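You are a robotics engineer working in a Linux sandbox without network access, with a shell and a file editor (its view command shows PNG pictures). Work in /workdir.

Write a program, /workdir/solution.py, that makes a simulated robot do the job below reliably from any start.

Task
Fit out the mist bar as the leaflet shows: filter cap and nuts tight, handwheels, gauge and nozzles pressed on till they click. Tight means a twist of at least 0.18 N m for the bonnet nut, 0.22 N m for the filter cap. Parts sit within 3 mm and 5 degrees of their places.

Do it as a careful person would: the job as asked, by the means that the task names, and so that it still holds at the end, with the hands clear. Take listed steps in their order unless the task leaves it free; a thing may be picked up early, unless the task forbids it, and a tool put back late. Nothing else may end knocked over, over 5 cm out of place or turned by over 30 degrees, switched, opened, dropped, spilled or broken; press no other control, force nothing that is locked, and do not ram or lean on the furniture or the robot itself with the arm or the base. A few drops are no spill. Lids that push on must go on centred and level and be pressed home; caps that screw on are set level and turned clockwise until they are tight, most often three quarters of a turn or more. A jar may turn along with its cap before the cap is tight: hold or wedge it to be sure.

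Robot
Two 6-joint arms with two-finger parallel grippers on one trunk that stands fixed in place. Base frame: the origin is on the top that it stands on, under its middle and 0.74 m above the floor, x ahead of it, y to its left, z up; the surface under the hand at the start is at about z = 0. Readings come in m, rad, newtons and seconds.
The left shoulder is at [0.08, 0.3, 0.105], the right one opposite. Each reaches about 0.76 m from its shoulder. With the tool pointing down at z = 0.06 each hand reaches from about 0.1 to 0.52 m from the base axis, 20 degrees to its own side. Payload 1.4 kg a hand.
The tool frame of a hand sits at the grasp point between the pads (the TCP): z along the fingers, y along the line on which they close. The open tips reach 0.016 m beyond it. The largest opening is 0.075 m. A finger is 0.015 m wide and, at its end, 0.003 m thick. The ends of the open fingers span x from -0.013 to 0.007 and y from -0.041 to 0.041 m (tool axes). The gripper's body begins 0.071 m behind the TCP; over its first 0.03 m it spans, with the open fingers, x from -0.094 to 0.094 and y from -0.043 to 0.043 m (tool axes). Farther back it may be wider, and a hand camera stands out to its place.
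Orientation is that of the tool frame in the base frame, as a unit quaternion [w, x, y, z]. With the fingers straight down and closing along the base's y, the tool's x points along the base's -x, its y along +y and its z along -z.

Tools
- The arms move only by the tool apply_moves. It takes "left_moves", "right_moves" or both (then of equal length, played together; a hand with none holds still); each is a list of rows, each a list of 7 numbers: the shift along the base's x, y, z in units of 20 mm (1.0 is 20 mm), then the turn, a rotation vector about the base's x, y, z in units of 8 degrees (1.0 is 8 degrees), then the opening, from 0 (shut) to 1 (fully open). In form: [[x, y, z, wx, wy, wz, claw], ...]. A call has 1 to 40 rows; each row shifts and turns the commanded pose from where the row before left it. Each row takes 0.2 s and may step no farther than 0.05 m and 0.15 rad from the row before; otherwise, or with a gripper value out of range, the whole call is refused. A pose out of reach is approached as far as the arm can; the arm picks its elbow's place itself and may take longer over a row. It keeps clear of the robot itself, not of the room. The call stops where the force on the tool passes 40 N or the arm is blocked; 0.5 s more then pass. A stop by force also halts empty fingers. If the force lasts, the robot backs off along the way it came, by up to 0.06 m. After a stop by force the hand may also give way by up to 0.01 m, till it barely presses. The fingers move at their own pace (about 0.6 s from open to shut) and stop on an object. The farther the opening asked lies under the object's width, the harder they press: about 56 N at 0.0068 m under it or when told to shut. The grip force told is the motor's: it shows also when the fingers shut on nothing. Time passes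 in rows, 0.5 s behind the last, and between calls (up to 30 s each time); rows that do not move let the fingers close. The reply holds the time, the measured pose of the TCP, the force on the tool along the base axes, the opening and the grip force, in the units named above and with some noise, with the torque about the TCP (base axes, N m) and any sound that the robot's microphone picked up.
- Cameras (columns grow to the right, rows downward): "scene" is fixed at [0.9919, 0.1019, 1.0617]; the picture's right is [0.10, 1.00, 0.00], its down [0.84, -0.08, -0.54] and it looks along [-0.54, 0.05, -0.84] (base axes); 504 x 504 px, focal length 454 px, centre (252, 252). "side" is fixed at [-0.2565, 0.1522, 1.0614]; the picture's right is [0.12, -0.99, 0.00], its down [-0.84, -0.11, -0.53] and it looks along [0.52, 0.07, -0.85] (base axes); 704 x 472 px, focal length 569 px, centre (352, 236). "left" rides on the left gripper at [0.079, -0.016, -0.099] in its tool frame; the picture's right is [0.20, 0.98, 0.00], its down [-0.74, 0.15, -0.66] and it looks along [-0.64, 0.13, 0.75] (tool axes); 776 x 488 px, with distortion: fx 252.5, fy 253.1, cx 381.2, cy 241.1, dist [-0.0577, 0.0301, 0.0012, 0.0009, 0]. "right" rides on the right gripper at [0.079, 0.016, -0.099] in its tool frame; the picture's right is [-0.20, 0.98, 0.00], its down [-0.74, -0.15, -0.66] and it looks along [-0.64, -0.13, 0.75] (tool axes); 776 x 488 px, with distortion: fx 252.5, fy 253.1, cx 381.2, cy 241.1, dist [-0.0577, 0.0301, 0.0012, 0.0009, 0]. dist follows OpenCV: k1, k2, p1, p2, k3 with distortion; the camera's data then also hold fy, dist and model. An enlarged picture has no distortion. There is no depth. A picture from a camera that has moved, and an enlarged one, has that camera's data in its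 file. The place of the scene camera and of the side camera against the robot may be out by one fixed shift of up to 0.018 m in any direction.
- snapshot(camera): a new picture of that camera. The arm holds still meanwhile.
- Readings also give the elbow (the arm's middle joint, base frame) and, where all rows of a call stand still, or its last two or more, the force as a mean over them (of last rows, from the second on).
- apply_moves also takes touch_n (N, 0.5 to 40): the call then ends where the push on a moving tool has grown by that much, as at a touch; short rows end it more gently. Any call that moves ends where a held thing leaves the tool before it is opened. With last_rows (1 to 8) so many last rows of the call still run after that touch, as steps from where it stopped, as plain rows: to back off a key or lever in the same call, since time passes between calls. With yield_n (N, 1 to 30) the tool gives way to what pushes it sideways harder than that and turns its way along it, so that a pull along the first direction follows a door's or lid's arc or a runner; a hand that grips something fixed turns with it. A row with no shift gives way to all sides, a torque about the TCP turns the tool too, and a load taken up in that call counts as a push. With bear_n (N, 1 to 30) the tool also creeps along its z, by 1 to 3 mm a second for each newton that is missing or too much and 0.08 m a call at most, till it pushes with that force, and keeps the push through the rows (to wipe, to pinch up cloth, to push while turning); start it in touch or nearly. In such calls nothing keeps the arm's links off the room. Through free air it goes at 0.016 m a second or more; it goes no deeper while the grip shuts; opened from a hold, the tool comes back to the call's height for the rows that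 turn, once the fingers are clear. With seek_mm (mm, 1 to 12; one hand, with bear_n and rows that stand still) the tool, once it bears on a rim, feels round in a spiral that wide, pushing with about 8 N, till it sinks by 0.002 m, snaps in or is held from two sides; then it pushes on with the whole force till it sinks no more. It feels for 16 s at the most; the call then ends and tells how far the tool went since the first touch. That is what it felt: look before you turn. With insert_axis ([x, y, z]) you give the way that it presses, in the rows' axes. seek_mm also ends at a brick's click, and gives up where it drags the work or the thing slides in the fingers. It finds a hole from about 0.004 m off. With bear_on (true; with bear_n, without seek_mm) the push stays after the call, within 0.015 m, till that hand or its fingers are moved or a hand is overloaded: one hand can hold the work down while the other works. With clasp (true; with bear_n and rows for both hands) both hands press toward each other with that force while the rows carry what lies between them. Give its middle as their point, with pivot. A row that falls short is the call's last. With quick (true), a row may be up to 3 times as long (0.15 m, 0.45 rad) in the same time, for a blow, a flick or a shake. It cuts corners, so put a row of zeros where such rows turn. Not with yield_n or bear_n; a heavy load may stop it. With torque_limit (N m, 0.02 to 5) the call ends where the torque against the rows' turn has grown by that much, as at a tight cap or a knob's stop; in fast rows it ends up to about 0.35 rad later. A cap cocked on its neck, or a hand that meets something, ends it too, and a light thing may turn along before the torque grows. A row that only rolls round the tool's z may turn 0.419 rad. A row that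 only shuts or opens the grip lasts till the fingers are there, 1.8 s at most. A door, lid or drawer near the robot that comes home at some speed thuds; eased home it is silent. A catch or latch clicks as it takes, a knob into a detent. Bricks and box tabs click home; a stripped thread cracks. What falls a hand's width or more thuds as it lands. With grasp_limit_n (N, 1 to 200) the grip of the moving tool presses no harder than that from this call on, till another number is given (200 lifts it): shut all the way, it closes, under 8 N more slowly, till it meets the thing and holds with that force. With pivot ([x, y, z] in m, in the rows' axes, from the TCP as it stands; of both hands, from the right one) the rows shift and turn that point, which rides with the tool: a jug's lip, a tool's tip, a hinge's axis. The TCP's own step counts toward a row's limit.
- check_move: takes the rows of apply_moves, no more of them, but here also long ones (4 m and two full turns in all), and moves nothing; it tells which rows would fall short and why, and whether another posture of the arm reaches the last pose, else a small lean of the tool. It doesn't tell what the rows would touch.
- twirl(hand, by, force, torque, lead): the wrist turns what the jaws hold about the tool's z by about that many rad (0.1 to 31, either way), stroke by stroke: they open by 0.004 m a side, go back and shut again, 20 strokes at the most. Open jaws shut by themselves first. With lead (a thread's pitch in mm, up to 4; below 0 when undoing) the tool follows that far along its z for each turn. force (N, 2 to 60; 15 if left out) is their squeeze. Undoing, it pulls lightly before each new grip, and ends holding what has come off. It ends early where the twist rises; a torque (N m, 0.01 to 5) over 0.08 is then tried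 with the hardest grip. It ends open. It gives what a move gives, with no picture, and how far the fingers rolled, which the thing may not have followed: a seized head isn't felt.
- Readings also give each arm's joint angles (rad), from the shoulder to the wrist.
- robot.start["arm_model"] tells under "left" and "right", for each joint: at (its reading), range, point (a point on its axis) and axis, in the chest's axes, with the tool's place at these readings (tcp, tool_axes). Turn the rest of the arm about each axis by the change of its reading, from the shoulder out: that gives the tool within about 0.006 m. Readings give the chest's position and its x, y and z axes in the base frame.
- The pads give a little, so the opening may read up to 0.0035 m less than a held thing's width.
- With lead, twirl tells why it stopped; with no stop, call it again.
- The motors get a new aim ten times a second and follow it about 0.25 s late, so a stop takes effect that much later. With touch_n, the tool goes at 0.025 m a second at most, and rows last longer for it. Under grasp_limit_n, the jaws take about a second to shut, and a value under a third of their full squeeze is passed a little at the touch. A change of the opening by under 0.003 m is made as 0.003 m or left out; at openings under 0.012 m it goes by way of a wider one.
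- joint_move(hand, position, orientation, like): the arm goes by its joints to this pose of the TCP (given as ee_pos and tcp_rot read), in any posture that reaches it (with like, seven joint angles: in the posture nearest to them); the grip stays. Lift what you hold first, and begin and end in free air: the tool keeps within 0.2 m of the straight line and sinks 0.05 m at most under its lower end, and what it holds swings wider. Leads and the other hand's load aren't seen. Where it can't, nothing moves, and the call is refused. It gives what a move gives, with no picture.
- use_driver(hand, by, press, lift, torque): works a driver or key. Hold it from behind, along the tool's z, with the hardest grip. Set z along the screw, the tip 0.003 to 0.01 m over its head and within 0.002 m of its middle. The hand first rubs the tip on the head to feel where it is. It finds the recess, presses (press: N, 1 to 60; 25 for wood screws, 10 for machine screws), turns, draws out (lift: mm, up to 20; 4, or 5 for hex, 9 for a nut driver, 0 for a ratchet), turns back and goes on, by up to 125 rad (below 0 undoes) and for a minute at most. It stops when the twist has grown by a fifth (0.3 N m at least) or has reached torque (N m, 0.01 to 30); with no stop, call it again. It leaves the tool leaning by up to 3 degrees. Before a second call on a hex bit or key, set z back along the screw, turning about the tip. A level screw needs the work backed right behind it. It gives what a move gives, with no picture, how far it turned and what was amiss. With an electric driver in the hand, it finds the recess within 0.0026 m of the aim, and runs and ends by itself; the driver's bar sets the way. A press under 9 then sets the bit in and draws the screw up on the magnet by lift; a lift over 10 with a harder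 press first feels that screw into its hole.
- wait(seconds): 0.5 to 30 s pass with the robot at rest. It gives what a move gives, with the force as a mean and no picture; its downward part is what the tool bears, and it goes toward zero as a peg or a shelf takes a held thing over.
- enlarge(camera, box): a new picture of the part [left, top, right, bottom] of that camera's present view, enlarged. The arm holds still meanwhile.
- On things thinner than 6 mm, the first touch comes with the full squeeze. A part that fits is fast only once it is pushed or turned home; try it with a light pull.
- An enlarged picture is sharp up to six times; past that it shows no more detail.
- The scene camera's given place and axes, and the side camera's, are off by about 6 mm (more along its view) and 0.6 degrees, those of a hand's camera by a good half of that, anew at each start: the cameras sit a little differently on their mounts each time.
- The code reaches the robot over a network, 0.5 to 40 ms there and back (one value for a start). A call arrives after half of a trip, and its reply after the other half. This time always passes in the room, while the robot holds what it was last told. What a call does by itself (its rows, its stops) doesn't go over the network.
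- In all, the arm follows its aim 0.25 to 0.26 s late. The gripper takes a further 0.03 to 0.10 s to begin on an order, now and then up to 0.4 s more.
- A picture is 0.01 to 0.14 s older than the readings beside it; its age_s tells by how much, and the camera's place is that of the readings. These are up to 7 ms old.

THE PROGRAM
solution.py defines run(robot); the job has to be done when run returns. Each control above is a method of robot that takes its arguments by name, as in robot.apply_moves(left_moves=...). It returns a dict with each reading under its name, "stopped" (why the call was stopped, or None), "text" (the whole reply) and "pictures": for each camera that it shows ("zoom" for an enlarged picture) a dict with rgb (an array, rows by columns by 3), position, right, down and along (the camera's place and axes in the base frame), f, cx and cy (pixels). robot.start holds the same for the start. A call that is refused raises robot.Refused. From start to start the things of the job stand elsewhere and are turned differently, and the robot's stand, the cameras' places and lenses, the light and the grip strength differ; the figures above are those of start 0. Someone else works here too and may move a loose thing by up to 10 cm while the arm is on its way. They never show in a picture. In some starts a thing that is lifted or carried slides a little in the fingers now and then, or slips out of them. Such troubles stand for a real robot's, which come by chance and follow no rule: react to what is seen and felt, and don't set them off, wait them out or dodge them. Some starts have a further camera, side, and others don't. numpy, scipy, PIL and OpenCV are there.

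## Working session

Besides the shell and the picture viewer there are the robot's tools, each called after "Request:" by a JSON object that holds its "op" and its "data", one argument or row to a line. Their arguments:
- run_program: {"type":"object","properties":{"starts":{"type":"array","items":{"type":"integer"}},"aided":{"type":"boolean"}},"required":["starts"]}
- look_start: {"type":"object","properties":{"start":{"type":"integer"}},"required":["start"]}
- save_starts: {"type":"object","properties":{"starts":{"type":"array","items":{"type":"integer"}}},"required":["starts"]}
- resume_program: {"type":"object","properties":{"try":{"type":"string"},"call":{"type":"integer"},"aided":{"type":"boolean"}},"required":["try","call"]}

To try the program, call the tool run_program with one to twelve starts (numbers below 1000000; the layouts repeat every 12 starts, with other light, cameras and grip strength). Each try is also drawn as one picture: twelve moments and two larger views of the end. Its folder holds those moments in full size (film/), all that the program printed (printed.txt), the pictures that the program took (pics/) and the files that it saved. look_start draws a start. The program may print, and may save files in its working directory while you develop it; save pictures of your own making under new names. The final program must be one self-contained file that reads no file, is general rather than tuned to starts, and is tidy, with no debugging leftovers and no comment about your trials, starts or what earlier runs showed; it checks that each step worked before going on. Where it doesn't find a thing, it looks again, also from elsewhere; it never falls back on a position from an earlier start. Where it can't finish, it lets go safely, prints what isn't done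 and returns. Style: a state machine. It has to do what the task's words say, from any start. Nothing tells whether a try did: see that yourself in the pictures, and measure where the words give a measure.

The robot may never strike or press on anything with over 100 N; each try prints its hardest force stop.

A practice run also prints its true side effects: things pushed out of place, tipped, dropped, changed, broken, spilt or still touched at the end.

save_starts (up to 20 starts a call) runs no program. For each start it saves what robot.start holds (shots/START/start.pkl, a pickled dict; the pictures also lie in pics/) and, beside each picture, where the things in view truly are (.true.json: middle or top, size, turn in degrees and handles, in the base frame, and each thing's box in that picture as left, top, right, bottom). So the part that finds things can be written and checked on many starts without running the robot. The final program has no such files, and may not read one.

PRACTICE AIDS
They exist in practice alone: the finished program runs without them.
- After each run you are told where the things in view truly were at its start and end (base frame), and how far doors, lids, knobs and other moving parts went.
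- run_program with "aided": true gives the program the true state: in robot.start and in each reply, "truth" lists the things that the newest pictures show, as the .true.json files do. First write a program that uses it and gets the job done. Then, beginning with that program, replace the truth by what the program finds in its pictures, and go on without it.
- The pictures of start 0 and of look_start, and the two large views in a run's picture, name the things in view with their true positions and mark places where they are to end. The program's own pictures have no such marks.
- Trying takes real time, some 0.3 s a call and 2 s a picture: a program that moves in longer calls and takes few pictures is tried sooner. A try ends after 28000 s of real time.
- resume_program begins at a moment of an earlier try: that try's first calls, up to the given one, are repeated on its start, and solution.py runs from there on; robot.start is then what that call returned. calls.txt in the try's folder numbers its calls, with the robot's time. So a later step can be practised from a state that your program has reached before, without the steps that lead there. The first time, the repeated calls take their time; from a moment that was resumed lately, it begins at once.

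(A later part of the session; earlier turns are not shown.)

```bash
cd /workdir; cat src/j_grasp.py src/i_plan.py
```

```text
# ---------------------------------------------------------------- grasps

PAD = np.array([(6.5, 15.5), (-6.5, 15.5), (-29.6, -12.6), (6.5, -12.6)]) * MM
CORNER, TIP = np.array([6.5, 0, 15.5]) * MM, np.array([0, 0, 15.5]) * MM
SPINS = np.arange(36) * 10 * DEG
RISE = 0.035
RING_WALL, RING_MIDDLE, RING_OPENING = 4.6 * MM, 25.4 * MM, 8 * MM


class Grasps:
    """The ways to hold a kind: its pose in the tool, the width and the point at which it is pinched, the tool's
    tilt against its axis, and a cost."""

    def __init__(self, kind):
        found = self.by_wall() if kind is RING else self.by_side(kind)
        self.in_tool, self.width, self.pinch, self.tilt, self.cost = map(np.array, zip(*found))

    @staticmethod
    def by_wall():
        """The ring keeps round when its wall is pinched between the corners of the pads."""
        for tilt, side in itertools.product(np.r_[0:30:10, 30:76:3] * DEG, (1, -1)):
            rot = rot_y(math.pi + tilt)
            centre = CORNER + [0, side * RING_MIDDLE, 0] - rot @ [max(0.012 * (tilt - 45 * DEG), -6.5 * MM), 0, 0.5 * MM]
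            yield frame(rot, centre), RING_WALL, (0, -side * RING_MIDDLE, 3 * MM), tilt, min((tilt / DEG - 45) ** 2 / 100, 6)

    @staticmethod
    def by_side(kind):
        """Grasps across a round stretch; they cost more as the touch gets shorter."""
        own, edges = obstacles_of(Body(kind.solids, np.eye(4))), np.roll(PAD, -1, 0) - PAD
        for radius, low, high in kind.holds:
            wider = [drum for drum in own if drum.half[0] > radius + 1.5 * MM]
            heights = np.linspace(low + 2 * MM, high, 3 + int((high - low) / 0.012))
            for tilt, height, depth in itertools.product(np.arange(-180, 180, 7.5) * DEG, heights, (0.008, 0.011, 0.0125)):
                in_tool = frame(rot_y(math.pi + tilt), (0, 0, depth)) @ frame(None, (0, 0, -height))
                lines = carry(in_tool, [[(x, 0, z) for z in np.arange(low + 0.25 * MM, high, 0.5 * MM)] for x in (-2 * MM, 0, 2 * MM)])
                inward = (lines[..., None, 2] - PAD[:, 1]) * edges[:, 0] - (lines[..., None, 0] - PAD[:, 0]) * edges[:, 1]
                touch = (inward > 0).all(-1).sum(1).min() * 0.5 * MM
                hand = placed(inverse(in_tool), hand_balls("left", 2 * radius))
                if touch >= min(7 * MM, 0.7 * (high - low)) and clearance(hand, wider) > 2 * MM < clearance(hand[2 * len(FINGER_BALLS):], own):
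                    yield in_tool, 2 * radius, height * UP, tilt, 3 * (1 - min(touch / min(0.018, high - low), 1)) + 0.4 * (depth > 0.01) + 1.5 * (depth > 0.012)

    def only(self, in_tool):
        """The one grasp that the hand has on a part."""
        twin = copy.copy(self)
        twin.in_tool, twin.pinch, twin.tilt = in_tool[None], np.zeros((1, 3)), np.arccos(-in_tool[2:3, 2].clip(-1, 1))
        return twin

    def tools(self, skew):
        """The tool's pose against the part for each grasp and spin. With a skew the fingers come at a slant, and
        turn the part into line as they close."""
        pinch = frames(np.eye(3), self.pinch)
        slants = frames(turns(0, np.where(self.pinch[:, 1] > 0, -skew, skew)), np.zeros(3))
        return frames(turns(2, SPINS), np.zeros(3)) @ (pinch @ slants @ np.linalg.inv(self.in_tool @ pinch))[:, None]


grasps_of = functools.cache(Grasps)


def shortfall(value, least, enough):
    """A cost of 0 for a value that is enough, rising to 1 at the least, and endless below that."""
    return np.where(value < least, np.inf, (np.maximum(enough - value, 0) / (enough - least)) ** 2)


def levelled(pose):
    """The same pose of a turned part, spun so that its y is level."""
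    across = np.cross(UP, pose[:3, 2]) if abs(pose[2, 2]) < 0.95 else np.cross(pose[:3, 2], [1, 0, 0])
    return frame(np.c_[np.cross(unit(across), pose[:3, 2]), unit(across), pose[:3, 2]], pose[:3, 3])


def tool_costs(room, tools, opening, rise, wanted=True, touching=False, closing=0.0):
    """What it costs to bring the hand straight down to each of some poses: endless where it can't be done.
    Where the fingertips are meant to touch, only the rest of the hand has to be clear. A fingertip may stand
    on the table if it lifts off as the fingers close by so much."""
    costs, hand = np.full(tools.shape[:-2], np.inf), hand_balls(room.side, opening)
    index = np.nonzero((tools[..., 2, 2] < -0.1) & wanted)
    (low, inside), (high, above) = (room.arm.solve(room.arm.raised(tools[index], by)) for by in (0, rise))
    cost = 3 * shortfall(np.minimum(inside, above + 0.01), 0.03, 0.15)
    for tool, weight in room.arm.failures:
        cost += weight * np.exp(-np.linalg.norm((tools[index] - tool)[:, :3] * [1, 1, 1, 15], axis=(1, 2)) ** 2 / 0.3)
    live = np.flatnonzero(np.isfinite(cost))
    tips = hand[:, 2] > -0.008
    heights = tools[index][live, 2, :3] @ hand[:, :3].T + tools[index][live, 2, 3:] - hand[:, 3]
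    lowest = heights[:, tips].min(1) + touching
    cost[live] += 3 * (lowest < 0) + 1.5 * shortfall(lowest + np.abs(tools[index][live, 2, 1]) * np.broadcast_to(closing, costs.shape)[index][live] / 2, 0, 3 * MM)
    cost[live] += 2 * shortfall(heights[:, ~tips].min(1), 2.5 * MM, 8 * MM)
    for joints in (low, high):
        live = np.flatnonzero(np.isfinite(cost))
        if len(live) and not touching:
            cost[live] += 4 * shortfall(clearance(placed(tool_pose(room.side, joints[live]), hand[tips]), room.things, 6 * MM), 0.5 * MM, 6 * MM)
        live = np.flatnonzero(np.isfinite(cost))
        if len(live):
            cost[live] += 4 * shortfall(clearance(arm_balls(room.side, joints[live], hand[~tips]), room.things, 0.012), 2.5 * MM, 0.012)
    live = np.flatnonzero(np.isfinite(cost))
    if len(live):
        cost[live] += 4 * shortfall(room.from_robot(low[live], hand), -3 * MM, 0.015)
    costs[index] = cost
    return costs


class Station:
    """A pose of a part at which an arm takes it or lets it go, and the cost of each grasp and spin there."""

    def __init__(self, room, kind, pose, spare, rise=RISE, wanted=None, skew=0.0):
        self.arm, self.grasps, self.pose, self.skew = room.arm, grasps_of(kind), levelled(pose), skew
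        if room.arm.held:
            self.grasps = self.grasps.only(room.arm.held.in_tool)
        self.opening, self.rise = ring_opening(skew) if kind is RING else min(2 * kind.radius + spare, OPEN), rise
        self.tools = self.pose @ self.grasps.tools(skew)
        self.closing = (self.opening - self.grasps.width[:len(self.tools), None]) * (abs(pose[2, 2]) < 0.7 and not room.arm.held)
        self.costs = self.costs_at(room, kind, self.pose, self.tools, self.closing, True if wanted is None else wanted[:, None])
        self.costs += 6 * self.tools[..., 2, 1] ** 2

    def costs_at(self, room, kind, pose, tools, closing, wanted=True):
        if self.skew and kind is not RING:
            room = copy.copy(room)
            room.things = room.things + obstacles_of(Body(kind.solids, pose))
        return tool_costs(room, tools, self.opening, self.rise, wanted, kind is RING, closing)

    @property
    def best(self):
        return self.costs.min(1)

    def tool(self, grasp):
        return self.tools[grasp, np.argmin(self.costs[grasp])]

    def allows(self, scene, thing, tool, grasp):
        """Tells whether the hand still has room, or nearly, to come down to a pose by a thing."""
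        tools = frames(np.eye(3), np.outer([0, 1, 2], MM * UP)) @ tool
        return np.isfinite(self.costs_at(Room(scene, self.arm, [thing]), thing.kind, thing.pose, tools, self.closing[grasp, 0])).any()


def ring_opening(skew):
    """The opening round the ring's wall. At a slant it is such that the lower finger stands on the rack."""
    return 2 * (0.011 - 2.5 * MM * math.cos(skew)) / math.sin(skew) - 6 * MM if skew else RING_OPENING


def hidden(room, tools, point, radius):
    """How much (0 to 1) other things hide a point from the hand's camera; those within a radius of it don't count."""
    way = (tools @ room.arm.camera_in_tool())[..., :3, 3] - point
    shares = np.minimum(np.arange(radius, 0.14, 0.008) / np.linalg.norm(way[..., :2], axis=-1)[..., None], 1)
    points = point + way[..., None, :] * shares[..., None]
    return np.clip(0.5 - clearance(np.concatenate([points, np.zeros(points.shape[:-1] + (1,))], -1), room.things, 6 * MM) / 0.012, 0, 1)


def sight_costs(room, tools, seat):
    """What it costs that the hand's camera sees the post of a seat from low down, past the held part or past other things."""
    post = carry(room.scene.bar @ seat.pose, (min(seat.entry, 0.06) - 5 * MM - seat.home) * UP)
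    way = (tools @ room.arm.camera_in_tool())[..., :3, 3] - post
    slope = np.interp(np.arctan2(way[..., 2], np.linalg.norm(way[..., :2], axis=-1)) / DEG, (20, 45, 66, 78), (4, 0, 0, 8))
    return 4 * hidden(room, tools, post, 0.036) + slope * (seat.kind is not RING)


def seat_station(room, seat, wanted=None):
    """The station at a seat. There the tool should stand steeply, see well, and for a thread have room to turn clockwise."""
    lowest = seat.entry + 2 * MM if seat.kind is RING else seat.home
    pose = shifted(room.scene.bar @ seat.pose, (lowest - seat.home) * UP)
    station = Station(room, seat.kind, pose, 0.012 if seat.fixing == "screw" else 0.008, seat.over - lowest + 0.012, wanted)
    station.costs += 2.5 * station.grasps.tilt[:, None] ** 2
    if seat.fixing == "screw":
        ahead = np.cumprod([np.roll(station.costs < 9, step, 1) for step in range(13)], 0)
        station.costs = station.costs + 5 * shortfall((ahead.sum(0) - 1) * SPINS[1], 25 * DEG, 120 * DEG)
    live = np.isfinite(station.costs)
    if live.any() and seat.fixing == "press":
        joints = room.arm.solve(station.tools[live])[0]
        strained = joints + torques_for(room.side, joints, pushing(pose[:3, 3], 24)) / STIFFNESS
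        station.costs[live] += 30 * np.maximum(0.03 - room.arm.inside(strained), 0)
        station.costs += 24 * np.maximum(np.abs(station.grasps.tilt[:, None]) - 45 * DEG, 0)
    if live.any():
        station.costs[live] += sight_costs(room, frame(None, (seat.entry + 5 * MM - lowest) * UP) @ station.tools[live], seat)
    return station


class Move:
    """A part, and the grasp with which one arm takes it from one station to another (a seat, or a place on the table)."""

    def __init__(self, thing, pick, put, seat=None):
        self.thing, self.arm, self.pick, self.put, self.seat = thing, pick.arm, pick, put, seat
        costs = pick.best + put.best + pick.grasps.cost
        self.grasp, self.parallax = np.argmin(costs), np.zeros(3)
        self.cost = costs[self.grasp] + 3 * (thing.sightings == 0)


def pick_station(scene, arm, thing):
    """The station at which a part lies. The fingers open less widely where they are short of room, and come at a
    slant where the arm can't reach otherwise."""
    room, kind = Room(scene, arm, [thing]), thing.kind
    options = [Station(room, kind, thing.pose, 0.013)]
    if (options[0].best < 1).mean() < 0.2 and kind is not RING:
        options.append(Station(room, kind, thing.pose, 0.006))
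        options[-1].costs += 2
    if min(option.best.min() for option in options) > 7 and 0.45 < norm(thing.middle - shoulder(arm.side)) < 0.82:
        skews = (45,) if kind is RING else (12, -12, 24, -24) + (36, -36, 48, -48, 60, -60) * int(kind.height > 3 * kind.radius)
        for skew in skews:
            options.append(Station(room, kind, thing.pose, 0.01 + abs(skew) * 0.7 * MM, skew=skew * DEG))
            options[-1].costs += 3 + abs(skew) / (24 if thing.lying else 12)
    station = min(options, key=lambda station: -np.exp(-station.best / 2).sum())
    live = np.isfinite(station.costs)
    if live.any():
        station.costs[live] += 5 * hidden(room, arm.raised(station.tools[live], RISE), thing.middle, 0.02)
    return station


def free_places(scene, thing, rests, chance, count):
    """Poses in which a part could be laid on a clear, well seen bit of the table, the handiest first."""
    cells = carry(scene.bar, CELLS[scene.unseen < 0.3]) * [1, 1, 0]
    room = Room(scene, scene.arms[0], [thing])
    space = clearance(np.c_[cells + [0, 0, 0.015], np.zeros(len(cells))][:, None], room.things + room.robot + room.foot, 0.1) - thing.kind.reach
    out = np.array([np.linalg.norm(cells[:, :2] - shoulder(side)[:2], axis=1) for side in SIDES])
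    handy = (space > 0.02) & (np.abs(out - 0.39).min(0) < 0.13) & (out.min(0) > 0.2) & (cells[:, 0] > 0.12)
    costs = 3 * shortfall(space, 0, 0.06) + 3 * np.linalg.norm(cells - thing.middle, axis=1) + chance.uniform(0, 1.5, len(cells))
    for index in itertools.islice(itertools.cycle(np.flatnonzero(handy)[np.argsort(costs[handy])][:count]), count):
        rest = rests[chance.integers(len(rests))]
        yield frame(rot_z(chance.uniform(-math.pi, math.pi)), cells[index]) @ frame(None, -carry(rest, thing.kind.middle) * [1, 1, 0]) @ rest, costs[index] / 2


def handy_rests(thing):
    """The ways in which a part is laid down on its way: upright, or on its side if it is long or has to be turned over."""
    kind = thing.kind
    return [rest for rest in kind.rests if rest[2, 2] > 0.9 or rest[2, 2] > -0.5 and (thing.pose[2, 2] < -0.5 or kind.height > 5 * kind.radius)]


def picks_of(scene, things):
    """The things and the stations at which they can be taken, the easiest first."""
    picks = [(thing, pick_station(scene, arm, thing)) for thing in things for arm in scene.arms]
    return sorted(((thing, pick) for thing, pick in picks if np.isfinite(pick.best).any()), key=lambda pair: pair[1].best.min())


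def relays(scene, thing, pick, puts, chance, later):
    """Moves to places on the table, each with the cost of going on from there, in a later scene, to one of some stations."""
    for pose, cost in free_places(scene, thing, handy_rests(thing), chance, 48):
        move = Move(thing, pick, Station(Room(scene, pick.arm, [thing]), thing.kind, pose, 0.012, wanted=np.isfinite(pick.best)))
        if np.isfinite(move.cost):
            laid = Thing(thing.kind, pose, 1)
            onward = [Move(laid, Station(Room(later, put.arm, [thing]), thing.kind, pose, 0.013, wanted=np.isfinite(put.best)), put) for put in puts]
            move.cost += cost + 3 + min([next_move.cost for next_move in onward] + [30])
            yield move


def cheapest(moves, enough=11):
    """The first of some moves that is cheap enough, or else the cheapest that can be made."""
    best = None
    for move in moves:
        best = move if move.cost < (best.cost if best else np.inf) else best
        if move.cost < enough:
            break
    return best


def plan_move(scene, seat, chance):
    """The best move that brings a part to a seat, or to a place from which that can be done."""
    on_it = [thing for thing in scene.all_of(seat.kind) if norm((thing.middle - (scene.bar @ seat.pose)[:3, 3])[:2]) < 0.03]
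    puts = [seat_station(Room(scene, arm, on_it), seat) for arm in scene.arms]
    puts = [put for put in puts if np.isfinite(put.best).any()]
    picks = picks_of(scene, on_it or scene.all_of(seat.kind)) if puts else []
    direct = [Move(thing, pick, put, seat) for thing, pick in picks for put in puts if put.arm is pick.arm and not pick.skew]
    return cheapest(itertools.chain(sorted(direct, key=lambda move: move.cost),
                                    *(relays(scene, thing, pick, puts, chance, scene) for thing, pick in picks[:2])))


def effort(scene, thing):
    """What the easiest grasp on a thing costs."""
    return min(((pick.best + pick.grasps.cost).min() for _, pick in picks_of(scene, [thing])), default=np.inf)


def plan_rescue(scene, thing, chance):
    """A move that takes a part out from where the parts on the bar would later hem it in, or None if there is no need."""
    step = next(index for index, seats in enumerate(STEPS) if any(seat.kind is thing.kind for seat in seats))
    later, own = copy.copy(scene), [seat for seat in STEPS[step] if seat.kind is thing.kind]
    later.fitted = [Thing(seat.kind, seat.pose) for seats in STEPS[:step + 1] for seat in seats if seat is not own[0]]
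    later.loose = [other for other in scene.loose if other.kind in FIXTURES]
    then = effort(later, thing)
    if then < 12 or then <= effort(scene, thing) + 3:
        return None
    puts = [seat_station(Room(later, arm), own[0]) for arm in scene.arms]
    return cheapest(move for _, pick in picks_of(scene, [thing]) for move in relays(scene, thing, pick, puts, chance, later))


# ---------------------------------------------------------------- routes

PARKED = np.array([0, -0.72, 1.85, 1.44, 0, 0])
POLE_GUARD = Obstacle(frame(None, (0, 0, 0.5)), (0.036, 0.5))


def foot_guard(side):
    """The room round an arm's foot that the robot keeps its hands out of."""
    foot = frame(None, shoulder(side) * [1, 1, 0])
    return [Obstacle(foot, (0.031, 0.108, 0.053)), Obstacle(foot, (0.037, 0.101, 0.02), 3 * MM), Obstacle(foot, (0, 0.093), 0.058)]


class Room:
    """What one arm has to keep clear of."""

    def __init__(self, scene, arm, leave_out=()):
        self.scene, self.arm, self.side = scene, arm, arm.side
        other = scene.other(arm)
        links = link_poses(other.side, other.joints)
        robot = [Body(STAND, np.eye(4)), Body(PALM + WRIST + fingers(OPEN), links[-1])] + [Body(solids, links[i]) for i, solids in LIMBS]
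        self.robot = [obstacle for body in robot for obstacle in obstacles_of(body, 3 * MM)] + [POLE_GUARD] + foot_guard(other.side)
        self.foot = foot_guard(arm.side)
        bar = scene.bar
        self.things = obstacles_of(Body(BAR, bar)) + obstacles_of(Body(HOSE + WALL, bar), 3 * MM)
        for thing in scene.fitted:
            self.things += [] if thing in leave_out else obstacles_of(Body(thing.solids, bar @ thing.pose))
        for thing in scene.loose:
            self.things += [] if thing in leave_out else obstacles_of(thing, 0.6 * thing.blur + 2 * MM * (thing.kind is LEAFLET))
        if not scene.all_of(LEAFLET):
            self.things += obstacles_of(Body(LEAFLET.solids, bar @ at_mm(40, 150)), 0.04) + obstacles_of(Body(LEAFLET.solids, bar @ at_mm(40, 220)), 0.06)

    def from_robot(self, joints, tool_balls):
        """The clearance between the hand and the rest of the robot."""
        links = link_poses(self.side, joints)
        hand = placed(links[-1], tool_balls)
        local = (hand[..., :3] - links[1][..., None, :3, 3]) @ links[1][..., :3, :3]
        local[..., 2] -= np.clip(local[..., 2], 0, 0.26)
        own = (np.linalg.norm(local + [7 * MM, 0, 0], axis=-1) - hand[..., 3] - 0.047).min(-1)
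        return np.minimum(own, np.minimum(clearance(hand, self.foot, 0.05), clearance(arm_balls(self.side, joints, tool_balls), self.robot, 0.05)))

    def clear(self, joints, tool_balls):
        """The clearance of each set of joint angles from things, and its height over the table."""
        balls = arm_balls(self.side, joints, tool_balls)
        return (np.minimum(clearance(balls, self.things), self.from_robot(joints, tool_balls) + 8 * MM),
                height_over_table(balls[..., :len(tool_balls), :]) - self.scene.floor)

    def tool_balls(self):
        arm = self.arm
        balls = hand_balls(self.side, max(arm.gap, arm.opening))
        return np.r_[balls, placed(arm.held.in_tool, part_balls(arm.held.kind))] if arm.held else balls

    def route(self, start, goal):
        """Joint angles to pass on a free way between two sets of them, or None."""
        balls, chance = self.tool_balls(), np.random.default_rng(0)
        ends = np.array([start, goal])
        spare, places = np.minimum(*self.clear(ends, balls)), tool_pose(self.side, ends)[:, :3, 3]

        def free(a, b, widening):
            joints = np.linspace(a, b, 2 + int(np.abs(b - a) @ [40, 40, 35, 20, 15, 10]))
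            away = np.linalg.norm(tool_pose(self.side, joints)[:, None, :3, 3] - places, axis=-1)
            needed = np.minimum((spare - 1.5 * MM + widening * np.maximum(away - 0.01, 0)).min(1), 0.022)
            return (np.minimum(*self.clear(joints, balls)) > needed).all()

        def way_out(end, attempt):
            if attempt == 0:
                return self.arm.solve(self.arm.raised(tool_pose(self.side, end), 0.06))[0]
            if attempt < 5:
                return end - [0, 0.12 * attempt, 0, 0, 0, 0]
            return (end + (PARKED - end) * [0, 1, 1, 1, 1, 1] * chance.uniform(0, 0.9)
                    + chance.normal([0, -0.1, -0.15, 0, 0, 0], [0.2, 0.15, 0.3, 0.2, 0.2, 0.3]))

        if free(start, goal, 0.17):
            return [goal]
        exits = [[[start]], [[goal]]]
        for widening, attempt in itertools.product((0.17, 0.08, 0.02), range(40)):
            for found, others in zip(exits, exits[::-1]):
                stem = found[min(attempt % 2, len(found) - 1)]
                way = stem + [np.clip(way_out(stem[-1], attempt), LOWEST + 0.08, HIGHEST - 0.08)]
                if free(*way[-2:], widening):
                    found.append(way)
                    for other in others[:1] + others[1:][-3:]:
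                        if free(way[-1], other[-1], widening):
                            return (way + other[::-1] if found is exits[0] else other + way[::-1])[1:]
        return None

    def permits(self, *legs):
        """Tells whether the arm may follow some legs. Near its own body the robot is asked."""
        return self.from_robot(self.arm.rows_of(legs), self.tool_balls()).min() > 0.03 or self.arm.reaches(*legs)

    def travel(self, goal, onward=(), **options):
        """Takes the arm to joint angles by a free way, if it may go on from there along some legs. Tells whether it got there."""
        legs = [(via, FAST) for via in self.route(self.arm.joints, goal) or ()]
        return bool(legs) and self.permits(*legs, *onward) and self.arm.follow(*legs, **options)

    def outlooks(self, chance, count=400):
        """Postures, high and clear of everything, from which the hand may look at the table."""
        joints = chance.uniform([-1.7, -0.6, 0.6, 0.6, -0.7, -1.9], [1.7, 1.0, 2.3, 1.45, 0.7, 1.9], (count, 6))
        joints = joints[tool_pose(self.side, joints)[:, 2, 2] < -0.45]
        beside, height = self.clear(joints, self.tool_balls())
        return joints[(beside > 0.028) & (height > 0.025) & (height + self.scene.floor > 0.1)]

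    def camera_view(self, joints):
        return View(self.arm.lens, tool_pose(self.side, joints) @ self.arm.camera_in_tool())
```

```bash
cd /workdir; sed -n 286,350p src/l_job.py; cat dev/pv.py dev/t62.py dev/t63.py dev/t65.py
```

```text
        thing = self.move.thing
        return norm(carry(thing.in_tool, thing.kind.middle) - carry(thing.planned, thing.kind.middle)) > 4 * MM or (
            angle_between(thing.in_tool[:3, 2], thing.planned[:3, 2]) > 6 * DEG)

    def bring(self):
        """Carries the part to above its goal."""
        scene, move = self.scene, self.move
        arm, seat = move.arm, move.seat
        if self.slid():
            return self.rethink
        self.slip, self.placed, move.parallax = np.eye(4), False, np.zeros(3)
        lift = (move.put.pose - self.goal())[2, 3] + move.put.rise - 3 * MM
        there = self.hover(arm, self.tool_for(lift, move.put.tool(move.grasp)))
        if not self.holds():
            return self.lost
        if not there:
            return self.baulk
        if not seat:
            return self.put_down
        view = scene.look(arm)
        fit = scene.see_bar(view)
        self.slip = view.slip
        note('bar', fit and round(fit.match, 2), fit and round(fit.points), 'slip', (self.goal() - scene.bar @ seat.pose)[:3, 3] * 1e3)  #D
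        return self.align

    def baulk(self):
        """Counts it against the way in which the hand stands at the goal that the part couldn't be put there."""
        note('BAULK')  #D
        self.move.arm.failures.append((self.move.put.tool(self.move.grasp), 5))
        return self.rethink

    def rethink(self):
        """Chooses anew how the hand is to stand at the goal, for the part as it now sits in the fingers."""
        move = self.move
        arm, seat, thing, room = move.arm, move.seat, move.thing, Room(self.scene, move.arm)
        bearable = move.put.best[move.grasp] + 8
        if seat and norm(self.foot()[:2]) < 0.03 and self.foot()[2] < seat.over - seat.home + 8 * MM:
            arm.go(shifted(arm.pose, (seat.over - seat.home + 0.012 - self.foot()[2]) * UP), 0.01, free=False)
        move.put = seat_station(room, seat) if seat else Station(room, thing.kind, move.put.pose, 0.01)
        move.grasp, thing.planned = 0, thing.in_tool
        note('rethink: cost', move.put.best[0], bearable)  #D
        return self.bring if move.put.best[0] < bearable and self.may("rethink", 4, move) else self.set_aside

    def set_aside(self):
        """Chooses a place on the table for a held part that can't go to its goal."""
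        scene, move = self.scene, self.move
        arm, thing = move.arm, move.thing
        note('SET ASIDE')  #D
        as_held = frame((arm.pose @ thing.in_tool)[:3, :3])
        as_held[2, 3] = MM - carry(as_held, thing.kind.skin.points)[:, 2].min()
        thing.pose = arm.pose @ thing.in_tool
        for rests in (thing.kind.rests, [as_held]) * self.may("set aside", 3, move):
            stations = [Station(Room(scene, arm), thing.kind, pose, 0.01) for pose, _ in free_places(scene, thing, rests, self.chance, 30)]
            if any(np.isfinite(station.best[0]) for station in stations):
                move.put = min(stations, key=lambda station: station.best[0])
                move.seat, move.grasp, thing.planned = None, 0, thing.in_tool
                self.tries[move, "rethink"] = 2
                return self.bring
        return self.leave

    def leave(self):
        """Lowers a part for which there is no good place down to whatever is under it, and lets it go."""
        arm, thing = self.move.arm, self.move.thing
        note('LEAVE')  #D
        room, path = Room(self.scene, arm), arm.line_to(shifted(arm.pose, -arm.pose[2, 3] * UP))
"""Views of a run from its pics/ folder and checkpoints: at(run, n) -> job, view (the picture taken at call n)"""
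from t23 import *
import json,re,glob
from mont import mont
def job_at(run,n,after=True):
    fs=sorted(glob.glob(f'/workdir/runs/{run}/c*.pkl')); ns=[int(re.search(r'c(\d+)_',f).group(1)) for f in fs]
    k=min(m for m in ns if m>=n) if after else max(m for m in ns if m<=n)
    return ckpt.load([f for f,m in zip(fs,ns) if m==k][0],Fake)[0]
def pic_near(run,pose):
    best=None
    for f in sorted(glob.glob(f'/workdir/runs/{run}/pics/*_zoom.json')):
        j=json.load(open(f)); d=norm(np.array(j['position'])-pose[:3,3])+.1*norm(np.array(j['along'])-pose[:3,2])
        if best is None or d<best[0]-1e-9: best=(d,f,j)
    return best
def pics_of(run): return sorted(glob.glob(f'/workdir/runs/{run}/pics/*_zoom.png'))
def at(run,n):
    """the checkpoint must be at the same posture as the picture"""
    job=job_at(run,n); arm=job.move.arm; sc=job.scene
    shot_=cv2.resize(cv2.imread(sorted(glob.glob(f'/workdir/runs/{run}/s{n:04d}_*.jpg'))[0]),(97,61),interpolation=cv2.INTER_AREA).astype(float)
    raw=tool_pose(arm.side,arm.read)@arm.mount; c=[]
    for f in pics_of(run):
        j=json.load(open(f[:-3]+'json'))
        if norm(np.array(j['position'])-raw[:3,3])<.04: c.append((np.abs(cv2.resize(cv2.imread(f),(97,61),interpolation=cv2.INTER_AREA)-shot_).mean(),f,j))
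    _,f,j=min(c,key=lambda x:x[0]); j['rgb']=cv2.imread(f)[:,:,::-1]
    v=View(j,arm.camera(arm.read+arm.play)@(inverse(raw)@picture_pose(j) if norm(np.array(j['position'])-raw[:3,3])>.001 else np.eye(4))); v.arm,v.reading,v.gap,v.zoom=arm,arm.read+arm.play,arm.gap,j['f']/253; v.other_joints=sc.other(arm).joints; v.note=str(n)
    return job,v
def draw(v,bodies,others=(),gamma=1.,scale=1,all_=False):
    im=(255*(v.picture['rgb'][:,:,::-1]/255.)**gamma).astype(np.uint8); im=cv2.resize(im,None,fx=scale,fy=scale,interpolation=cv2.INTER_CUBIC)
    for b in bodies:
        px=v.project(contours_of(b,v.pose[:3,3])[0])[0] if all_ else Outline(v,b,list(others),7.0).pixels
        for p in px: cv2.circle(im,tuple(int(x) for x in ((p+.5)*scale-.5)*8),7,(255,0,255),-1,cv2.LINE_AA,3)
    cv2.putText(im,v.note,(4,16),0,.6,(0,0,255),2); return im
"""what blocks: best reachable tools for a far thing"""
from t23 import *
s,name=int(sys.argv[1]),sys.argv[2]; sc=scene_of(s)
ts=[t for t in sc.loose if name in t.kind.name and t.kind in PARTS]; t=max(ts,key=lambda t:min(norm((t.middle-shoulder(sd))[:2]) for sd in SIDES))
arm=min(sc.arms,key=lambda a:norm(t.middle-shoulder(a.side))); G=grasps_of(t.kind)
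room=Room(sc,arm,[o for o in sc.loose if o.kind in PARTS])
for skew in map(float,sys.argv[3:]):
    op=RING_OPENING if t.kind is RING else min(2*t.kind.radius+.01+abs(skew)*.4*MM,OPEN)
    T=levelled(t.pose)@G.tools(skew*DEG); q,ins=arm.solve(T); idx=np.nonzero((ins>0.0)&(T[...,2,2]<-.1))
    if not len(idx[0]): print(skew,'unreachable',ins.max()); continue
    hand=hand_balls(arm.side,op); tips=hand[:,2]>-.008; T=T[idx]; q=q[idx]
    b=arm_balls(arm.side,q,hand[~tips]); cl=clearance(b,room.things,.05); h=height_over_table(b[:,:(~tips).sum()]); ht=height_over_table(placed(T,hand[tips]))
    own=clearance(placed(T,hand),obstacles_of(t))
    sco=np.minimum(np.minimum(cl,h),ins[idx]*.2); 
    for k in np.argsort(-sco)[:2]:
        i=np.argmin([clearance(b[k,j:j+1],room.things,.05) for j in range(b.shape[1])])
        print(skew,len(T),'clear %.0f table %.0f tip %.0f own %.0f inside %.2f tilt %.0f h %.0f e %.0f'%(cl[k]*1e3,h[k]*1e3,ht[k]*1e3,own[k]*1e3,ins[idx][k],G.tilt[idx[0][k]]/DEG,G.pinch[idx[0][k],2]*1e3,-math.asin(T[k,2,2])/DEG),'q',q[k].round(2),'ball',i-(~tips).sum(),(carry(inverse(sc.bar),b[k,i,:3])*1e3).round(),round(b[k,i,3]*1e3))
from t23 import *
s,name=int(sys.argv[1]),sys.argv[2]; sc=scene_of(s)
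order=[st[0].kind for st in STEPS]+[ORANGE]
ts=[t for t in sc.loose if name in t.kind.name and t.kind in PARTS]; t=max(ts,key=lambda t:min(norm((t.middle-shoulder(sd))[:2]) for sd in SIDES))
arm=min(sc.arms,key=lambda a:norm(t.middle-shoulder(a.side)))
sc.loose=[o for o in sc.loose if o is t or o.kind in FIXTURES or order.index(o.kind)>order.index(t.kind)]
room=Room(sc,arm,[t])
for skew in map(float,sys.argv[3:]):
    for spare in (.006,.01+abs(skew)*.7*MM):
        S=Station(room,t.kind,t.pose,spare,skew=skew*DEG); c=S.best+S.grasps.cost; g=np.argmin(c)
        print(skew,round(S.opening*1e3),np.isfinite(c).sum(),'%.1f t%.0f h%.0f'%(c[g],S.grasps.tilt[g]/DEG,S.grasps.pinch[g,2]*1e3))
P=pick_station(sc,arm,t); print('pick',P.skew/DEG,P.best.min(),np.isfinite(P.best).sum())
from t23 import *
for s in map(int,sys.argv[1:]):
    sc=scene_of(s); t0=time.time(); out=[]
    for t in sc.loose:
        if t.kind not in PARTS: continue
        step=next(i for i,seats in enumerate(STEPS) if any(x.kind is t.kind for x in seats)); later=copy.copy(sc); own=[x for x in STEPS[step] if x.kind is t.kind]
        later.fitted=[Thing(x.kind,x.pose) for seats in STEPS[:step+1] for x in seats if x is not own[0]]; later.loose=[o for o in sc.loose if o.kind in FIXTURES]
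        e=effort(later,t)
        if e>6: out.append('%s%s later %.0f now %.0f'%(t.kind.name[-6:],(carry(inverse(sc.bar),t.middle)[:2]*1e3).round(),e,effort(sc,t)))
    print(s,round(time.time()-t0),' | '.join(out))
```

```bash
cd /workdir; cat src/g_arm.py
```

```text
# ---------------------------------------------------------------- arms

VERBOSE = False  #D
OPEN = 0.075
FAST, SLOW = 0.04, 0.01
STIFFNESS = np.array([80.0, 80, 80, 10, 10, 10])
FRICTION, FRICTION_PER_LOAD = np.array([8, 5, 9, 10, 12, 11]) * MM, np.array([2, 2, 1.5, 7, 7, 7]) * MM
FLEX = np.array([1.1, 1.0, 3.0, 5.0]) * MM
PLAY, SAG = np.array([3.5, 1, 0.4, 1, 1, 1.6]) * MM, np.array([0, -2, -2, -2, 0, 0]) * MM


class Calibration:
    """A Kalman filter for the place of the bar, and for each arm's joint offsets, camera mount and give under load."""

    def __init__(self):
        self.state = np.r_[np.zeros(3), np.zeros(12), FLEX, np.zeros(12), FLEX]
        self.loosen()

    def loosen(self):
        arm = [0.01, 0.012, 0.02, 0.03, 0.03, 0.06] + [0.004] * 3 + [0.006] * 3 + [0.0004, 0.0005, 0.003, 0.003]
        self.doubt = np.diag(np.r_[0.02, 0.02, 0.06, arm, arm] ** 2)

    @staticmethod
    def span(side):
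        return np.arange(16) + (3 if side == "left" else 19)

    def bar(self, state=None):
        x, y, yaw = (self.state if state is None else state)[:3]
        return frame(rot_z(yaw), (x, y, 0))

    def slopes(self, pose_of):
        """How a pose, given as a function of the state, changes with it."""
        pose = pose_of(self.state)
        return np.array([step_between(pose, pose_of(self.state + step)) for step in np.eye(len(self.state)) * 1e-6]).T / 1e-6

    def learn(self, view, solids, seen, others, noise, guess, least=0.45):
        """Fits solids to a view; `seen` gives their pose as a function of the state. Returns the fit if it is sound."""
        pose, slopes = seen(self.state), self.slopes(seen)
        doubt = slopes @ self.doubt @ slopes.T + noise
        reach = np.clip(2.5 * math.sqrt(np.linalg.eigvalsh(doubt[:3, :3])[-1]), 2 * MM, 0.014)
        fit = Fit(view, Body(solids, pose), others, doubt, reach, guess(pose, reach))
        if fit.match < least or fit.points < 30:
            return None
        softening = np.linalg.inv(np.eye(6) + fit.knowledge @ noise)
        self.doubt = np.linalg.inv(np.linalg.inv(self.doubt) + slopes.T @ softening @ fit.knowledge @ slopes)
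        self.doubt = (self.doubt + self.doubt.T) / 2
        self.state = self.state + self.doubt @ slopes.T @ softening @ fit.evidence
        return fit


class Arm:
    """One arm. Poses and joint angles are the true ones as far as the calibration knows them; the aim that is
    sent to the motors leads them by each joint's sag, friction and play."""

    def __init__(self, robot, side, calibration):
        self.robot, self.side, self.calibration = robot, side, calibration
        self.lens = robot.start["pictures"][side]
        self.read, self.play = None, np.zeros(6)
        self.stickiness, self.push = np.ones(6), np.zeros(6)
        self.take(robot.start)
        self.aim, self.opening, self.adrift, self.heard = self.read.copy(), OPEN, False, ""
        self.mount = inverse(tool_pose(side, self.read)) @ picture_pose(self.lens)
        self.held, self.failures = None, []

    def take(self, reply):
        """Keeps the readings of a reply."""
        side, sign = self.side, -SIDES[self.side]
        q = reply[side + "_joint angles"]
        rough = np.array([sign * q[0], q[1], q[3], q[4], sign * (q[5] - math.pi / 2), sign * q[6]])
        slopes = jacobian(side, rough)[:3]
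        read = rough + slopes.T @ np.linalg.solve(slopes @ slopes.T + 0.12 ** 2 * np.eye(3), reply[side + "_ee_pos"] - tool_pose(side, rough)[:3, 3])
        if self.read is not None:
            self.play = np.clip(self.play - (read - self.read), -PLAY, PLAY)
        self.read, self.gap = read, reply[side + "_finger_gap"]
        self.wrench = np.r_[reply[side + "_contact_force"], reply[side + "_torque"]]
        self.reply = reply

    def bias(self, torques, state=None):
        """How far the joints are beyond their readings when they bear these torques."""
        own = (self.calibration.state if state is None else state)[self.calibration.span(self.side)]
        return own[:6] + np.r_[0, own[12:], 0] * torques

    def true(self, reading, state=None):
        return reading + self.bias(gravity(self.side, reading), state)

    @property
    def joints(self):
        return self.read + self.play + self.bias(gravity(self.side, self.read) - torques_for(self.side, self.read, self.push))

    @property
    def pose(self):
        return tool_pose(self.side, self.joints)

    def camera_in_tool(self, state=None):
        state = self.calibration.state if state is None else state
        return stepped(self.mount, state[self.calibration.span(self.side)[6:12]])

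    def camera(self, reading, state=None):
        return tool_pose(self.side, self.true(reading, state)) @ self.camera_in_tool(state)

    def row(self, step):
        return np.r_[step / np.repeat([0.02, 8 * DEG], 3), self.opening / OPEN].tolist()

    def rows_to(self, aims):
        rows, last = [], self.aim
        for aim in aims:
            span = step_between(*tool_pose(self.side, np.array([last, aim])))
            count = 1 + int(max(norm(span[:3]) / 0.042, norm(span[3:]) / 0.13, np.abs(aim - last).max() / 0.2))
            poses = tool_pose(self.side, np.linspace(last, aim, count + 1))
            rows += [self.row(step_between(a, b)) for a, b in itertools.pairwise(poses)]
            last = aim
        return rows

    def solve(self, poses):
        """The joint angles for tool poses, and how far inside the motors' ranges they are (below 0: out of reach)."""
        joints, beyond = solve_joints(self.side, poses)
        return joints, self.inside(joints) - beyond

    def inside(self, joints):
        reading = joints - self.bias(0)
        return np.minimum(reading - LOWEST, HIGHEST - reading).min(-1)

    def raised(self, tools, by):
        """Tool poses so much higher. Far out they also turn as the arm does about its shoulder, to stay within reach."""
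        out = (tools[..., :3, 3] - shoulder(self.side)) * [1, 1, 0]
        far, swing = np.linalg.norm(out, axis=-1), np.arctan2(out[..., 1], out[..., 0])
        turn = turns(2, swing) @ turns(1, -by / far * np.interp(far, (0.58, 0.66), (0, 1))) @ turns(2, -swing)
        return frames(turn @ tools[..., :3, :3], tools[..., :3, 3] + by * UP)

    def anchor(self):
        """Tells the motors their aim outright, as after a call that was cut short it is unknown."""
        pose = tool_pose(self.side, self.aim)
        turn = np.roll(Rotation.from_matrix(pose[:3, :3]).as_quat(), 1)
        with contextlib.suppress(self.robot.Refused):
            self.take(self.robot.joint_move(hand=self.side, position=pose[:3, 3].tolist(), orientation=turn.tolist(),
                                            like=self.reply[self.side + "_joint angles"]))
            self.adrift = False

    def send(self, aims, opening=None, **options):
        """Plays aims (joint angles as read) as rows. Tells whether all of them were played."""
        if self.adrift:
            self.anchor()
        aims = np.clip(aims, LOWEST - [0, 0, 0.07, 0, 0, 0], HIGHEST)
        self.opening = self.opening if opening is None else float(np.clip(opening, 0, OPEN))
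        rows, self.aim = self.rows_to(aims), aims[-1]
        for first in range(0, len(rows), 40):
            reply = self.robot.apply_moves(**{self.side + "_moves": rows[first:first + 40]}, **options)
            self.take(reply)
            self.heard += " ".join(line for line in reply["text"].splitlines() if "heard" in line)
            if reply["stopped"] or "out of reach" in reply["text"]:
                note('cut short:', reply['stopped'], [l for l in reply['text'].splitlines() if 'reach' in l])  #D
                self.aim, self.adrift, self.push = self.read.copy(), True, np.zeros(6)
                return False
        return True

    def rows_of(self, legs):
        """The joint angles, row by row, along legs: each is a path of joint angles and its pace in metres a row."""
        goals = [self.joints]
        for path, pace in legs:
            goals += list(eased(self.side, np.r_[goals[-1:], np.atleast_2d(path)], pace))
        return np.array(goals)

    def leads(self, goals, pushes):
        """The aims that take the joints through some goals while the tool pushes, and for the last of them each joint's
        friction, the way it goes and the angle at which it took that way."""
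        aims, last, turned, way, slack = [], goals[0], goals[0], np.zeros(6), -self.play
        for goal, push in zip(goals[1:], pushes):
            moved = np.abs(goal - last) > 1.5 * MM
            turned = np.where(moved & (np.sign(goal - last) != way), last, turned)
            way, last = np.where(moved, np.sign(goal - last), way), np.where(moved, goal, last)
            slack = np.where(way == 0, slack, way * PLAY)
            load = torques_for(self.side, goal, push)
            borne = gravity(self.side, goal) - load
            aims.append(goal - self.bias(borne) + SAG + slack + way * self.friction(borne) + load / STIFFNESS)
        return aims, self.friction(borne), way, turned

    def reaches(self, *legs):
        """Asks the robot whether it would follow some legs without meeting itself."""
        if self.adrift:
            self.anchor()
        aims = np.array(self.leads(self.rows_of(legs), itertools.repeat(np.zeros(6)))[0])
        poses = tool_pose(self.side, np.r_[[self.aim], aims[::-(1 + len(aims) // 40)][::-1]])
        rows = [self.row(step_between(a, b)) for a, b in itertools.pairwise(poses)]
        return "every row is in reach" in self.robot.check_move(**{self.side + "_moves": rows})["text"]

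    def follow(self, *legs, rest=2, free=True, push=(0,) * 6, **options):
        """Goes along legs while its push (a force, and its moment about the base's origin) changes to the one given.
        In free air it learns the joints' friction."""
        goals, push = list(self.rows_of(legs)), np.array(push, float)
        ramp = 1 + int(norm(push[:3] - self.push[:3]) / 3)
        goals += goals[-1:] * max(ramp + 1 - len(goals), 0)
        aims, friction, way, turned = self.leads(goals, [self.push + (push - self.push) * min(row / ramp, 1) for row in range(1, len(goals))])
        self.push = push
        played = self.send(aims + aims[-1:] * rest + [aims[-1] - way * friction], **options)
        short = (goals[-1] - self.joints) * (np.abs(goals[-1] - turned) > 12 * MM) * np.abs(way)
        note('   short', short * 1e3, 'way', way.astype(int), 'free' if free else '') if VERBOSE else 0  #D
        if played and free and goals[-1][2] > 1.1 and legs and legs[-1][1] < FAST:
            self.stickiness = np.clip(self.stickiness * (1 + 0.08 * way * np.clip(short, -8 * MM, 8 * MM) / friction), 0.7, 1.4)
        return played

    def exerted(self):  #D
        return np.linalg.lstsq(jacobian(self.side, self.joints).T, STIFFNESS * (self.aim - self.read - SAG), rcond=1e-3)[0]  #D
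  #D
    def dip(self, point, depth):
        """Lowers a point of the tool by the shoulder joint alone, step by step till it is there or stands on something.
        The other joints stick and keep it on its way."""
        top, first, slope = carry(self.pose, point)[2], self.joints[1], -self.slopes(point)[2, 1]
        friction, aim = self.friction(gravity(self.side, self.read))[1], self.aim.copy()
        aim[1] = self.read[1] + SAG[1] + 0.7 * friction
        for _ in range(16):
            sunk = top - carry(self.pose, point)[2]
            wrist_gave, shoulder_lags = (self.joints[1] - first) * slope - sunk, ((aim - self.read - SAG)[1] - 1.25 * friction) * slope
            if depth - sunk < 0.6 * MM or wrist_gave > 1.3 * MM or shoulder_lags > 3 * MM:
                break
            aim[1] += np.clip(0.85 * (depth - sunk), 1.2 * MM, 3 * MM) / slope
            if not self.send([aim] * 2):
                return
        note('   dip', depth * 1e3, 'left', (depth - sunk) * 1e3, 'gave', wrist_gave * 1e3, 'calls', _, 'lead', (aim - self.read - SAG)[1] / friction)  #D
        aim[1] = self.read[1] + SAG[1]
        self.send([aim])

    def friction(self, torques):
        """By how much the aim has to lead each joint to move it while it bears these torques."""
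        return (FRICTION + FRICTION_PER_LOAD * np.abs(torques)) * self.stickiness

    def doubt_in_height(self, tool):
        """By how much the shoulder's friction may leave the tool above or below a pose."""
        joints = self.solve(tool)[0]
        return 2 * MM + self.friction(gravity(self.side, joints))[1] * abs(jacobian(self.side, joints)[2, 1]) / 2

    def slopes(self, point):
        """How a point of the tool moves with each joint."""
        slopes = jacobian(self.side, self.joints)
        return slopes[:3] + np.cross(slopes[3:].T, self.pose[:3, :3] @ point).T

    def line_to(self, pose, start=None):
        """The joint angles along a straight line to a pose of the tool."""
        start = self.pose if start is None else start
        span = step_between(start, pose)
        count = 1 + int(max(norm(span[:3]) / 0.004, norm(span[3:]) / 0.04))
        return solve_joints(self.side, np.array([stepped(start, span * (i + 1) / count) for i in range(count)]))[0]

    def go(self, pose, pace=0.015, **options):
        return self.follow((self.line_to(pose), pace), **options)

    def unswung(self, pose, point):
        """A pose, leaned a little about a point of the tool where that spares a move of the base joint, which has much play."""
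        swing, wrist, pivot = self.joints[0], carry(pose, -TCP), carry(pose, point)
        sideways = np.array([-math.sin(swing), math.cos(swing), 0])
        axis = np.cross(wrist - pivot, sideways)
        lean = -axis * ((wrist - shoulder(self.side)) @ sideways) / (axis @ axis)
        return frame(rot_vec(lean), pivot) @ shifted(pose, -pivot) if norm(lean) < 1.3 * DEG else pose

    def nudge(self, point, goal, within):
        """Turns the wrist, which moves more finely than the arm, till a dip would take a point of the tool to a goal."""
        misses = [np.inf] * 2
        for _ in range(6):
            slopes, miss = self.slopes(point), goal - carry(self.pose, point)
            turn = np.linalg.solve(slopes[:, [1, 3, 4]].T @ slopes[:, [1, 3, 4]] + 0.01 ** 2 * np.eye(3), slopes[:, [1, 3, 4]].T @ miss)[1:]
            misses.append(norm((miss - slopes[:, 1] * miss[2] / slopes[2, 1])[:2]))
            if misses[-1] < within or misses[-1] > 0.9 * misses[-3] > 2 * within:
                break
            if not self.follow((self.joints + np.r_[0, 0, 0, np.clip(turn, -0.03, 0.03), 0], FAST)):
                break
        return misses[-1] < within

    def grip(self, opening, **options):
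        """Works the fingers while the arm stands still."""
        self.send([self.aim] * 3, opening, **options)

    def look(self, points=None, margin=0.01, closest=6):
        """A picture from the hand, enlarged on some points (`closest` times at most) if any are given."""
        height, width = self.lens["rgb"].shape[:2]
        reading = self.read + self.play
        pose = self.camera(reading)
        low, high = np.zeros(2), np.array([width, height], float)
        if points is not None:
            local = carry(inverse(pose), np.atleast_2d(points))
            depth = np.maximum(local[:, 2:], 0.03)
            slope = np.clip(local[:, :2] / depth, -1.5, 1.5)
            square = (slope ** 2).sum(1, keepdims=True)
            k1, k2 = self.lens["dist"][:2]
            pixels = slope * (1 + k1 * square + k2 * square ** 2) * self.lens["f"] + [self.lens["cx"], self.lens["cy"]]
            rim = margin / depth * self.lens["f"]
            first, last = (pixels - rim).min(0), (pixels + rim).max(0)
            half = high / 2 * np.clip(((last - first) / high).max(), 1 / closest, 1)
            middle = np.clip((first + last) / 2, half, high - half)
            low, high = np.maximum(middle - half, 0), np.minimum(middle + half, high)
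        reply = self.robot.enlarge(camera=self.side, box=[*map(float, low), *map(float, high)])
        view = View(reply["pictures"]["zoom"], pose)
        view.arm, view.reading, view.gap, view.zoom = self, reading, self.gap, width / (high - low)[0]
        return view


def pushing(point, force):
    """A downward push at a point."""
    return -force * np.r_[UP, np.cross(point, UP)]


def eased(side, path, pace):
    """The rows that lead along a path of joint angles, beginning and ending gently."""
    travel = np.linalg.norm(np.diff(tool_pose(side, path)[:, :3, 3], axis=0), axis=1)
    along = np.r_[0, np.cumsum(np.maximum(travel, 0.3 * np.linalg.norm(np.diff(path, axis=0), axis=1)) + 1e-9)]
    count = math.ceil(along[-1] / pace) + 2 * (along[-1] > pace)
    steps = np.minimum(np.minimum(np.arange(count) + 1, count - np.arange(count)), 3)
    return np.array([np.interp(np.cumsum(steps) / steps.sum() * along[-1], along, angles) for angles in path.T]).T


def picture_pose(picture):
    axes = np.c_[picture["right"], picture["down"], picture["along"]]
    return frame(Rotation.from_matrix(axes).as_matrix(), picture["position"])
```

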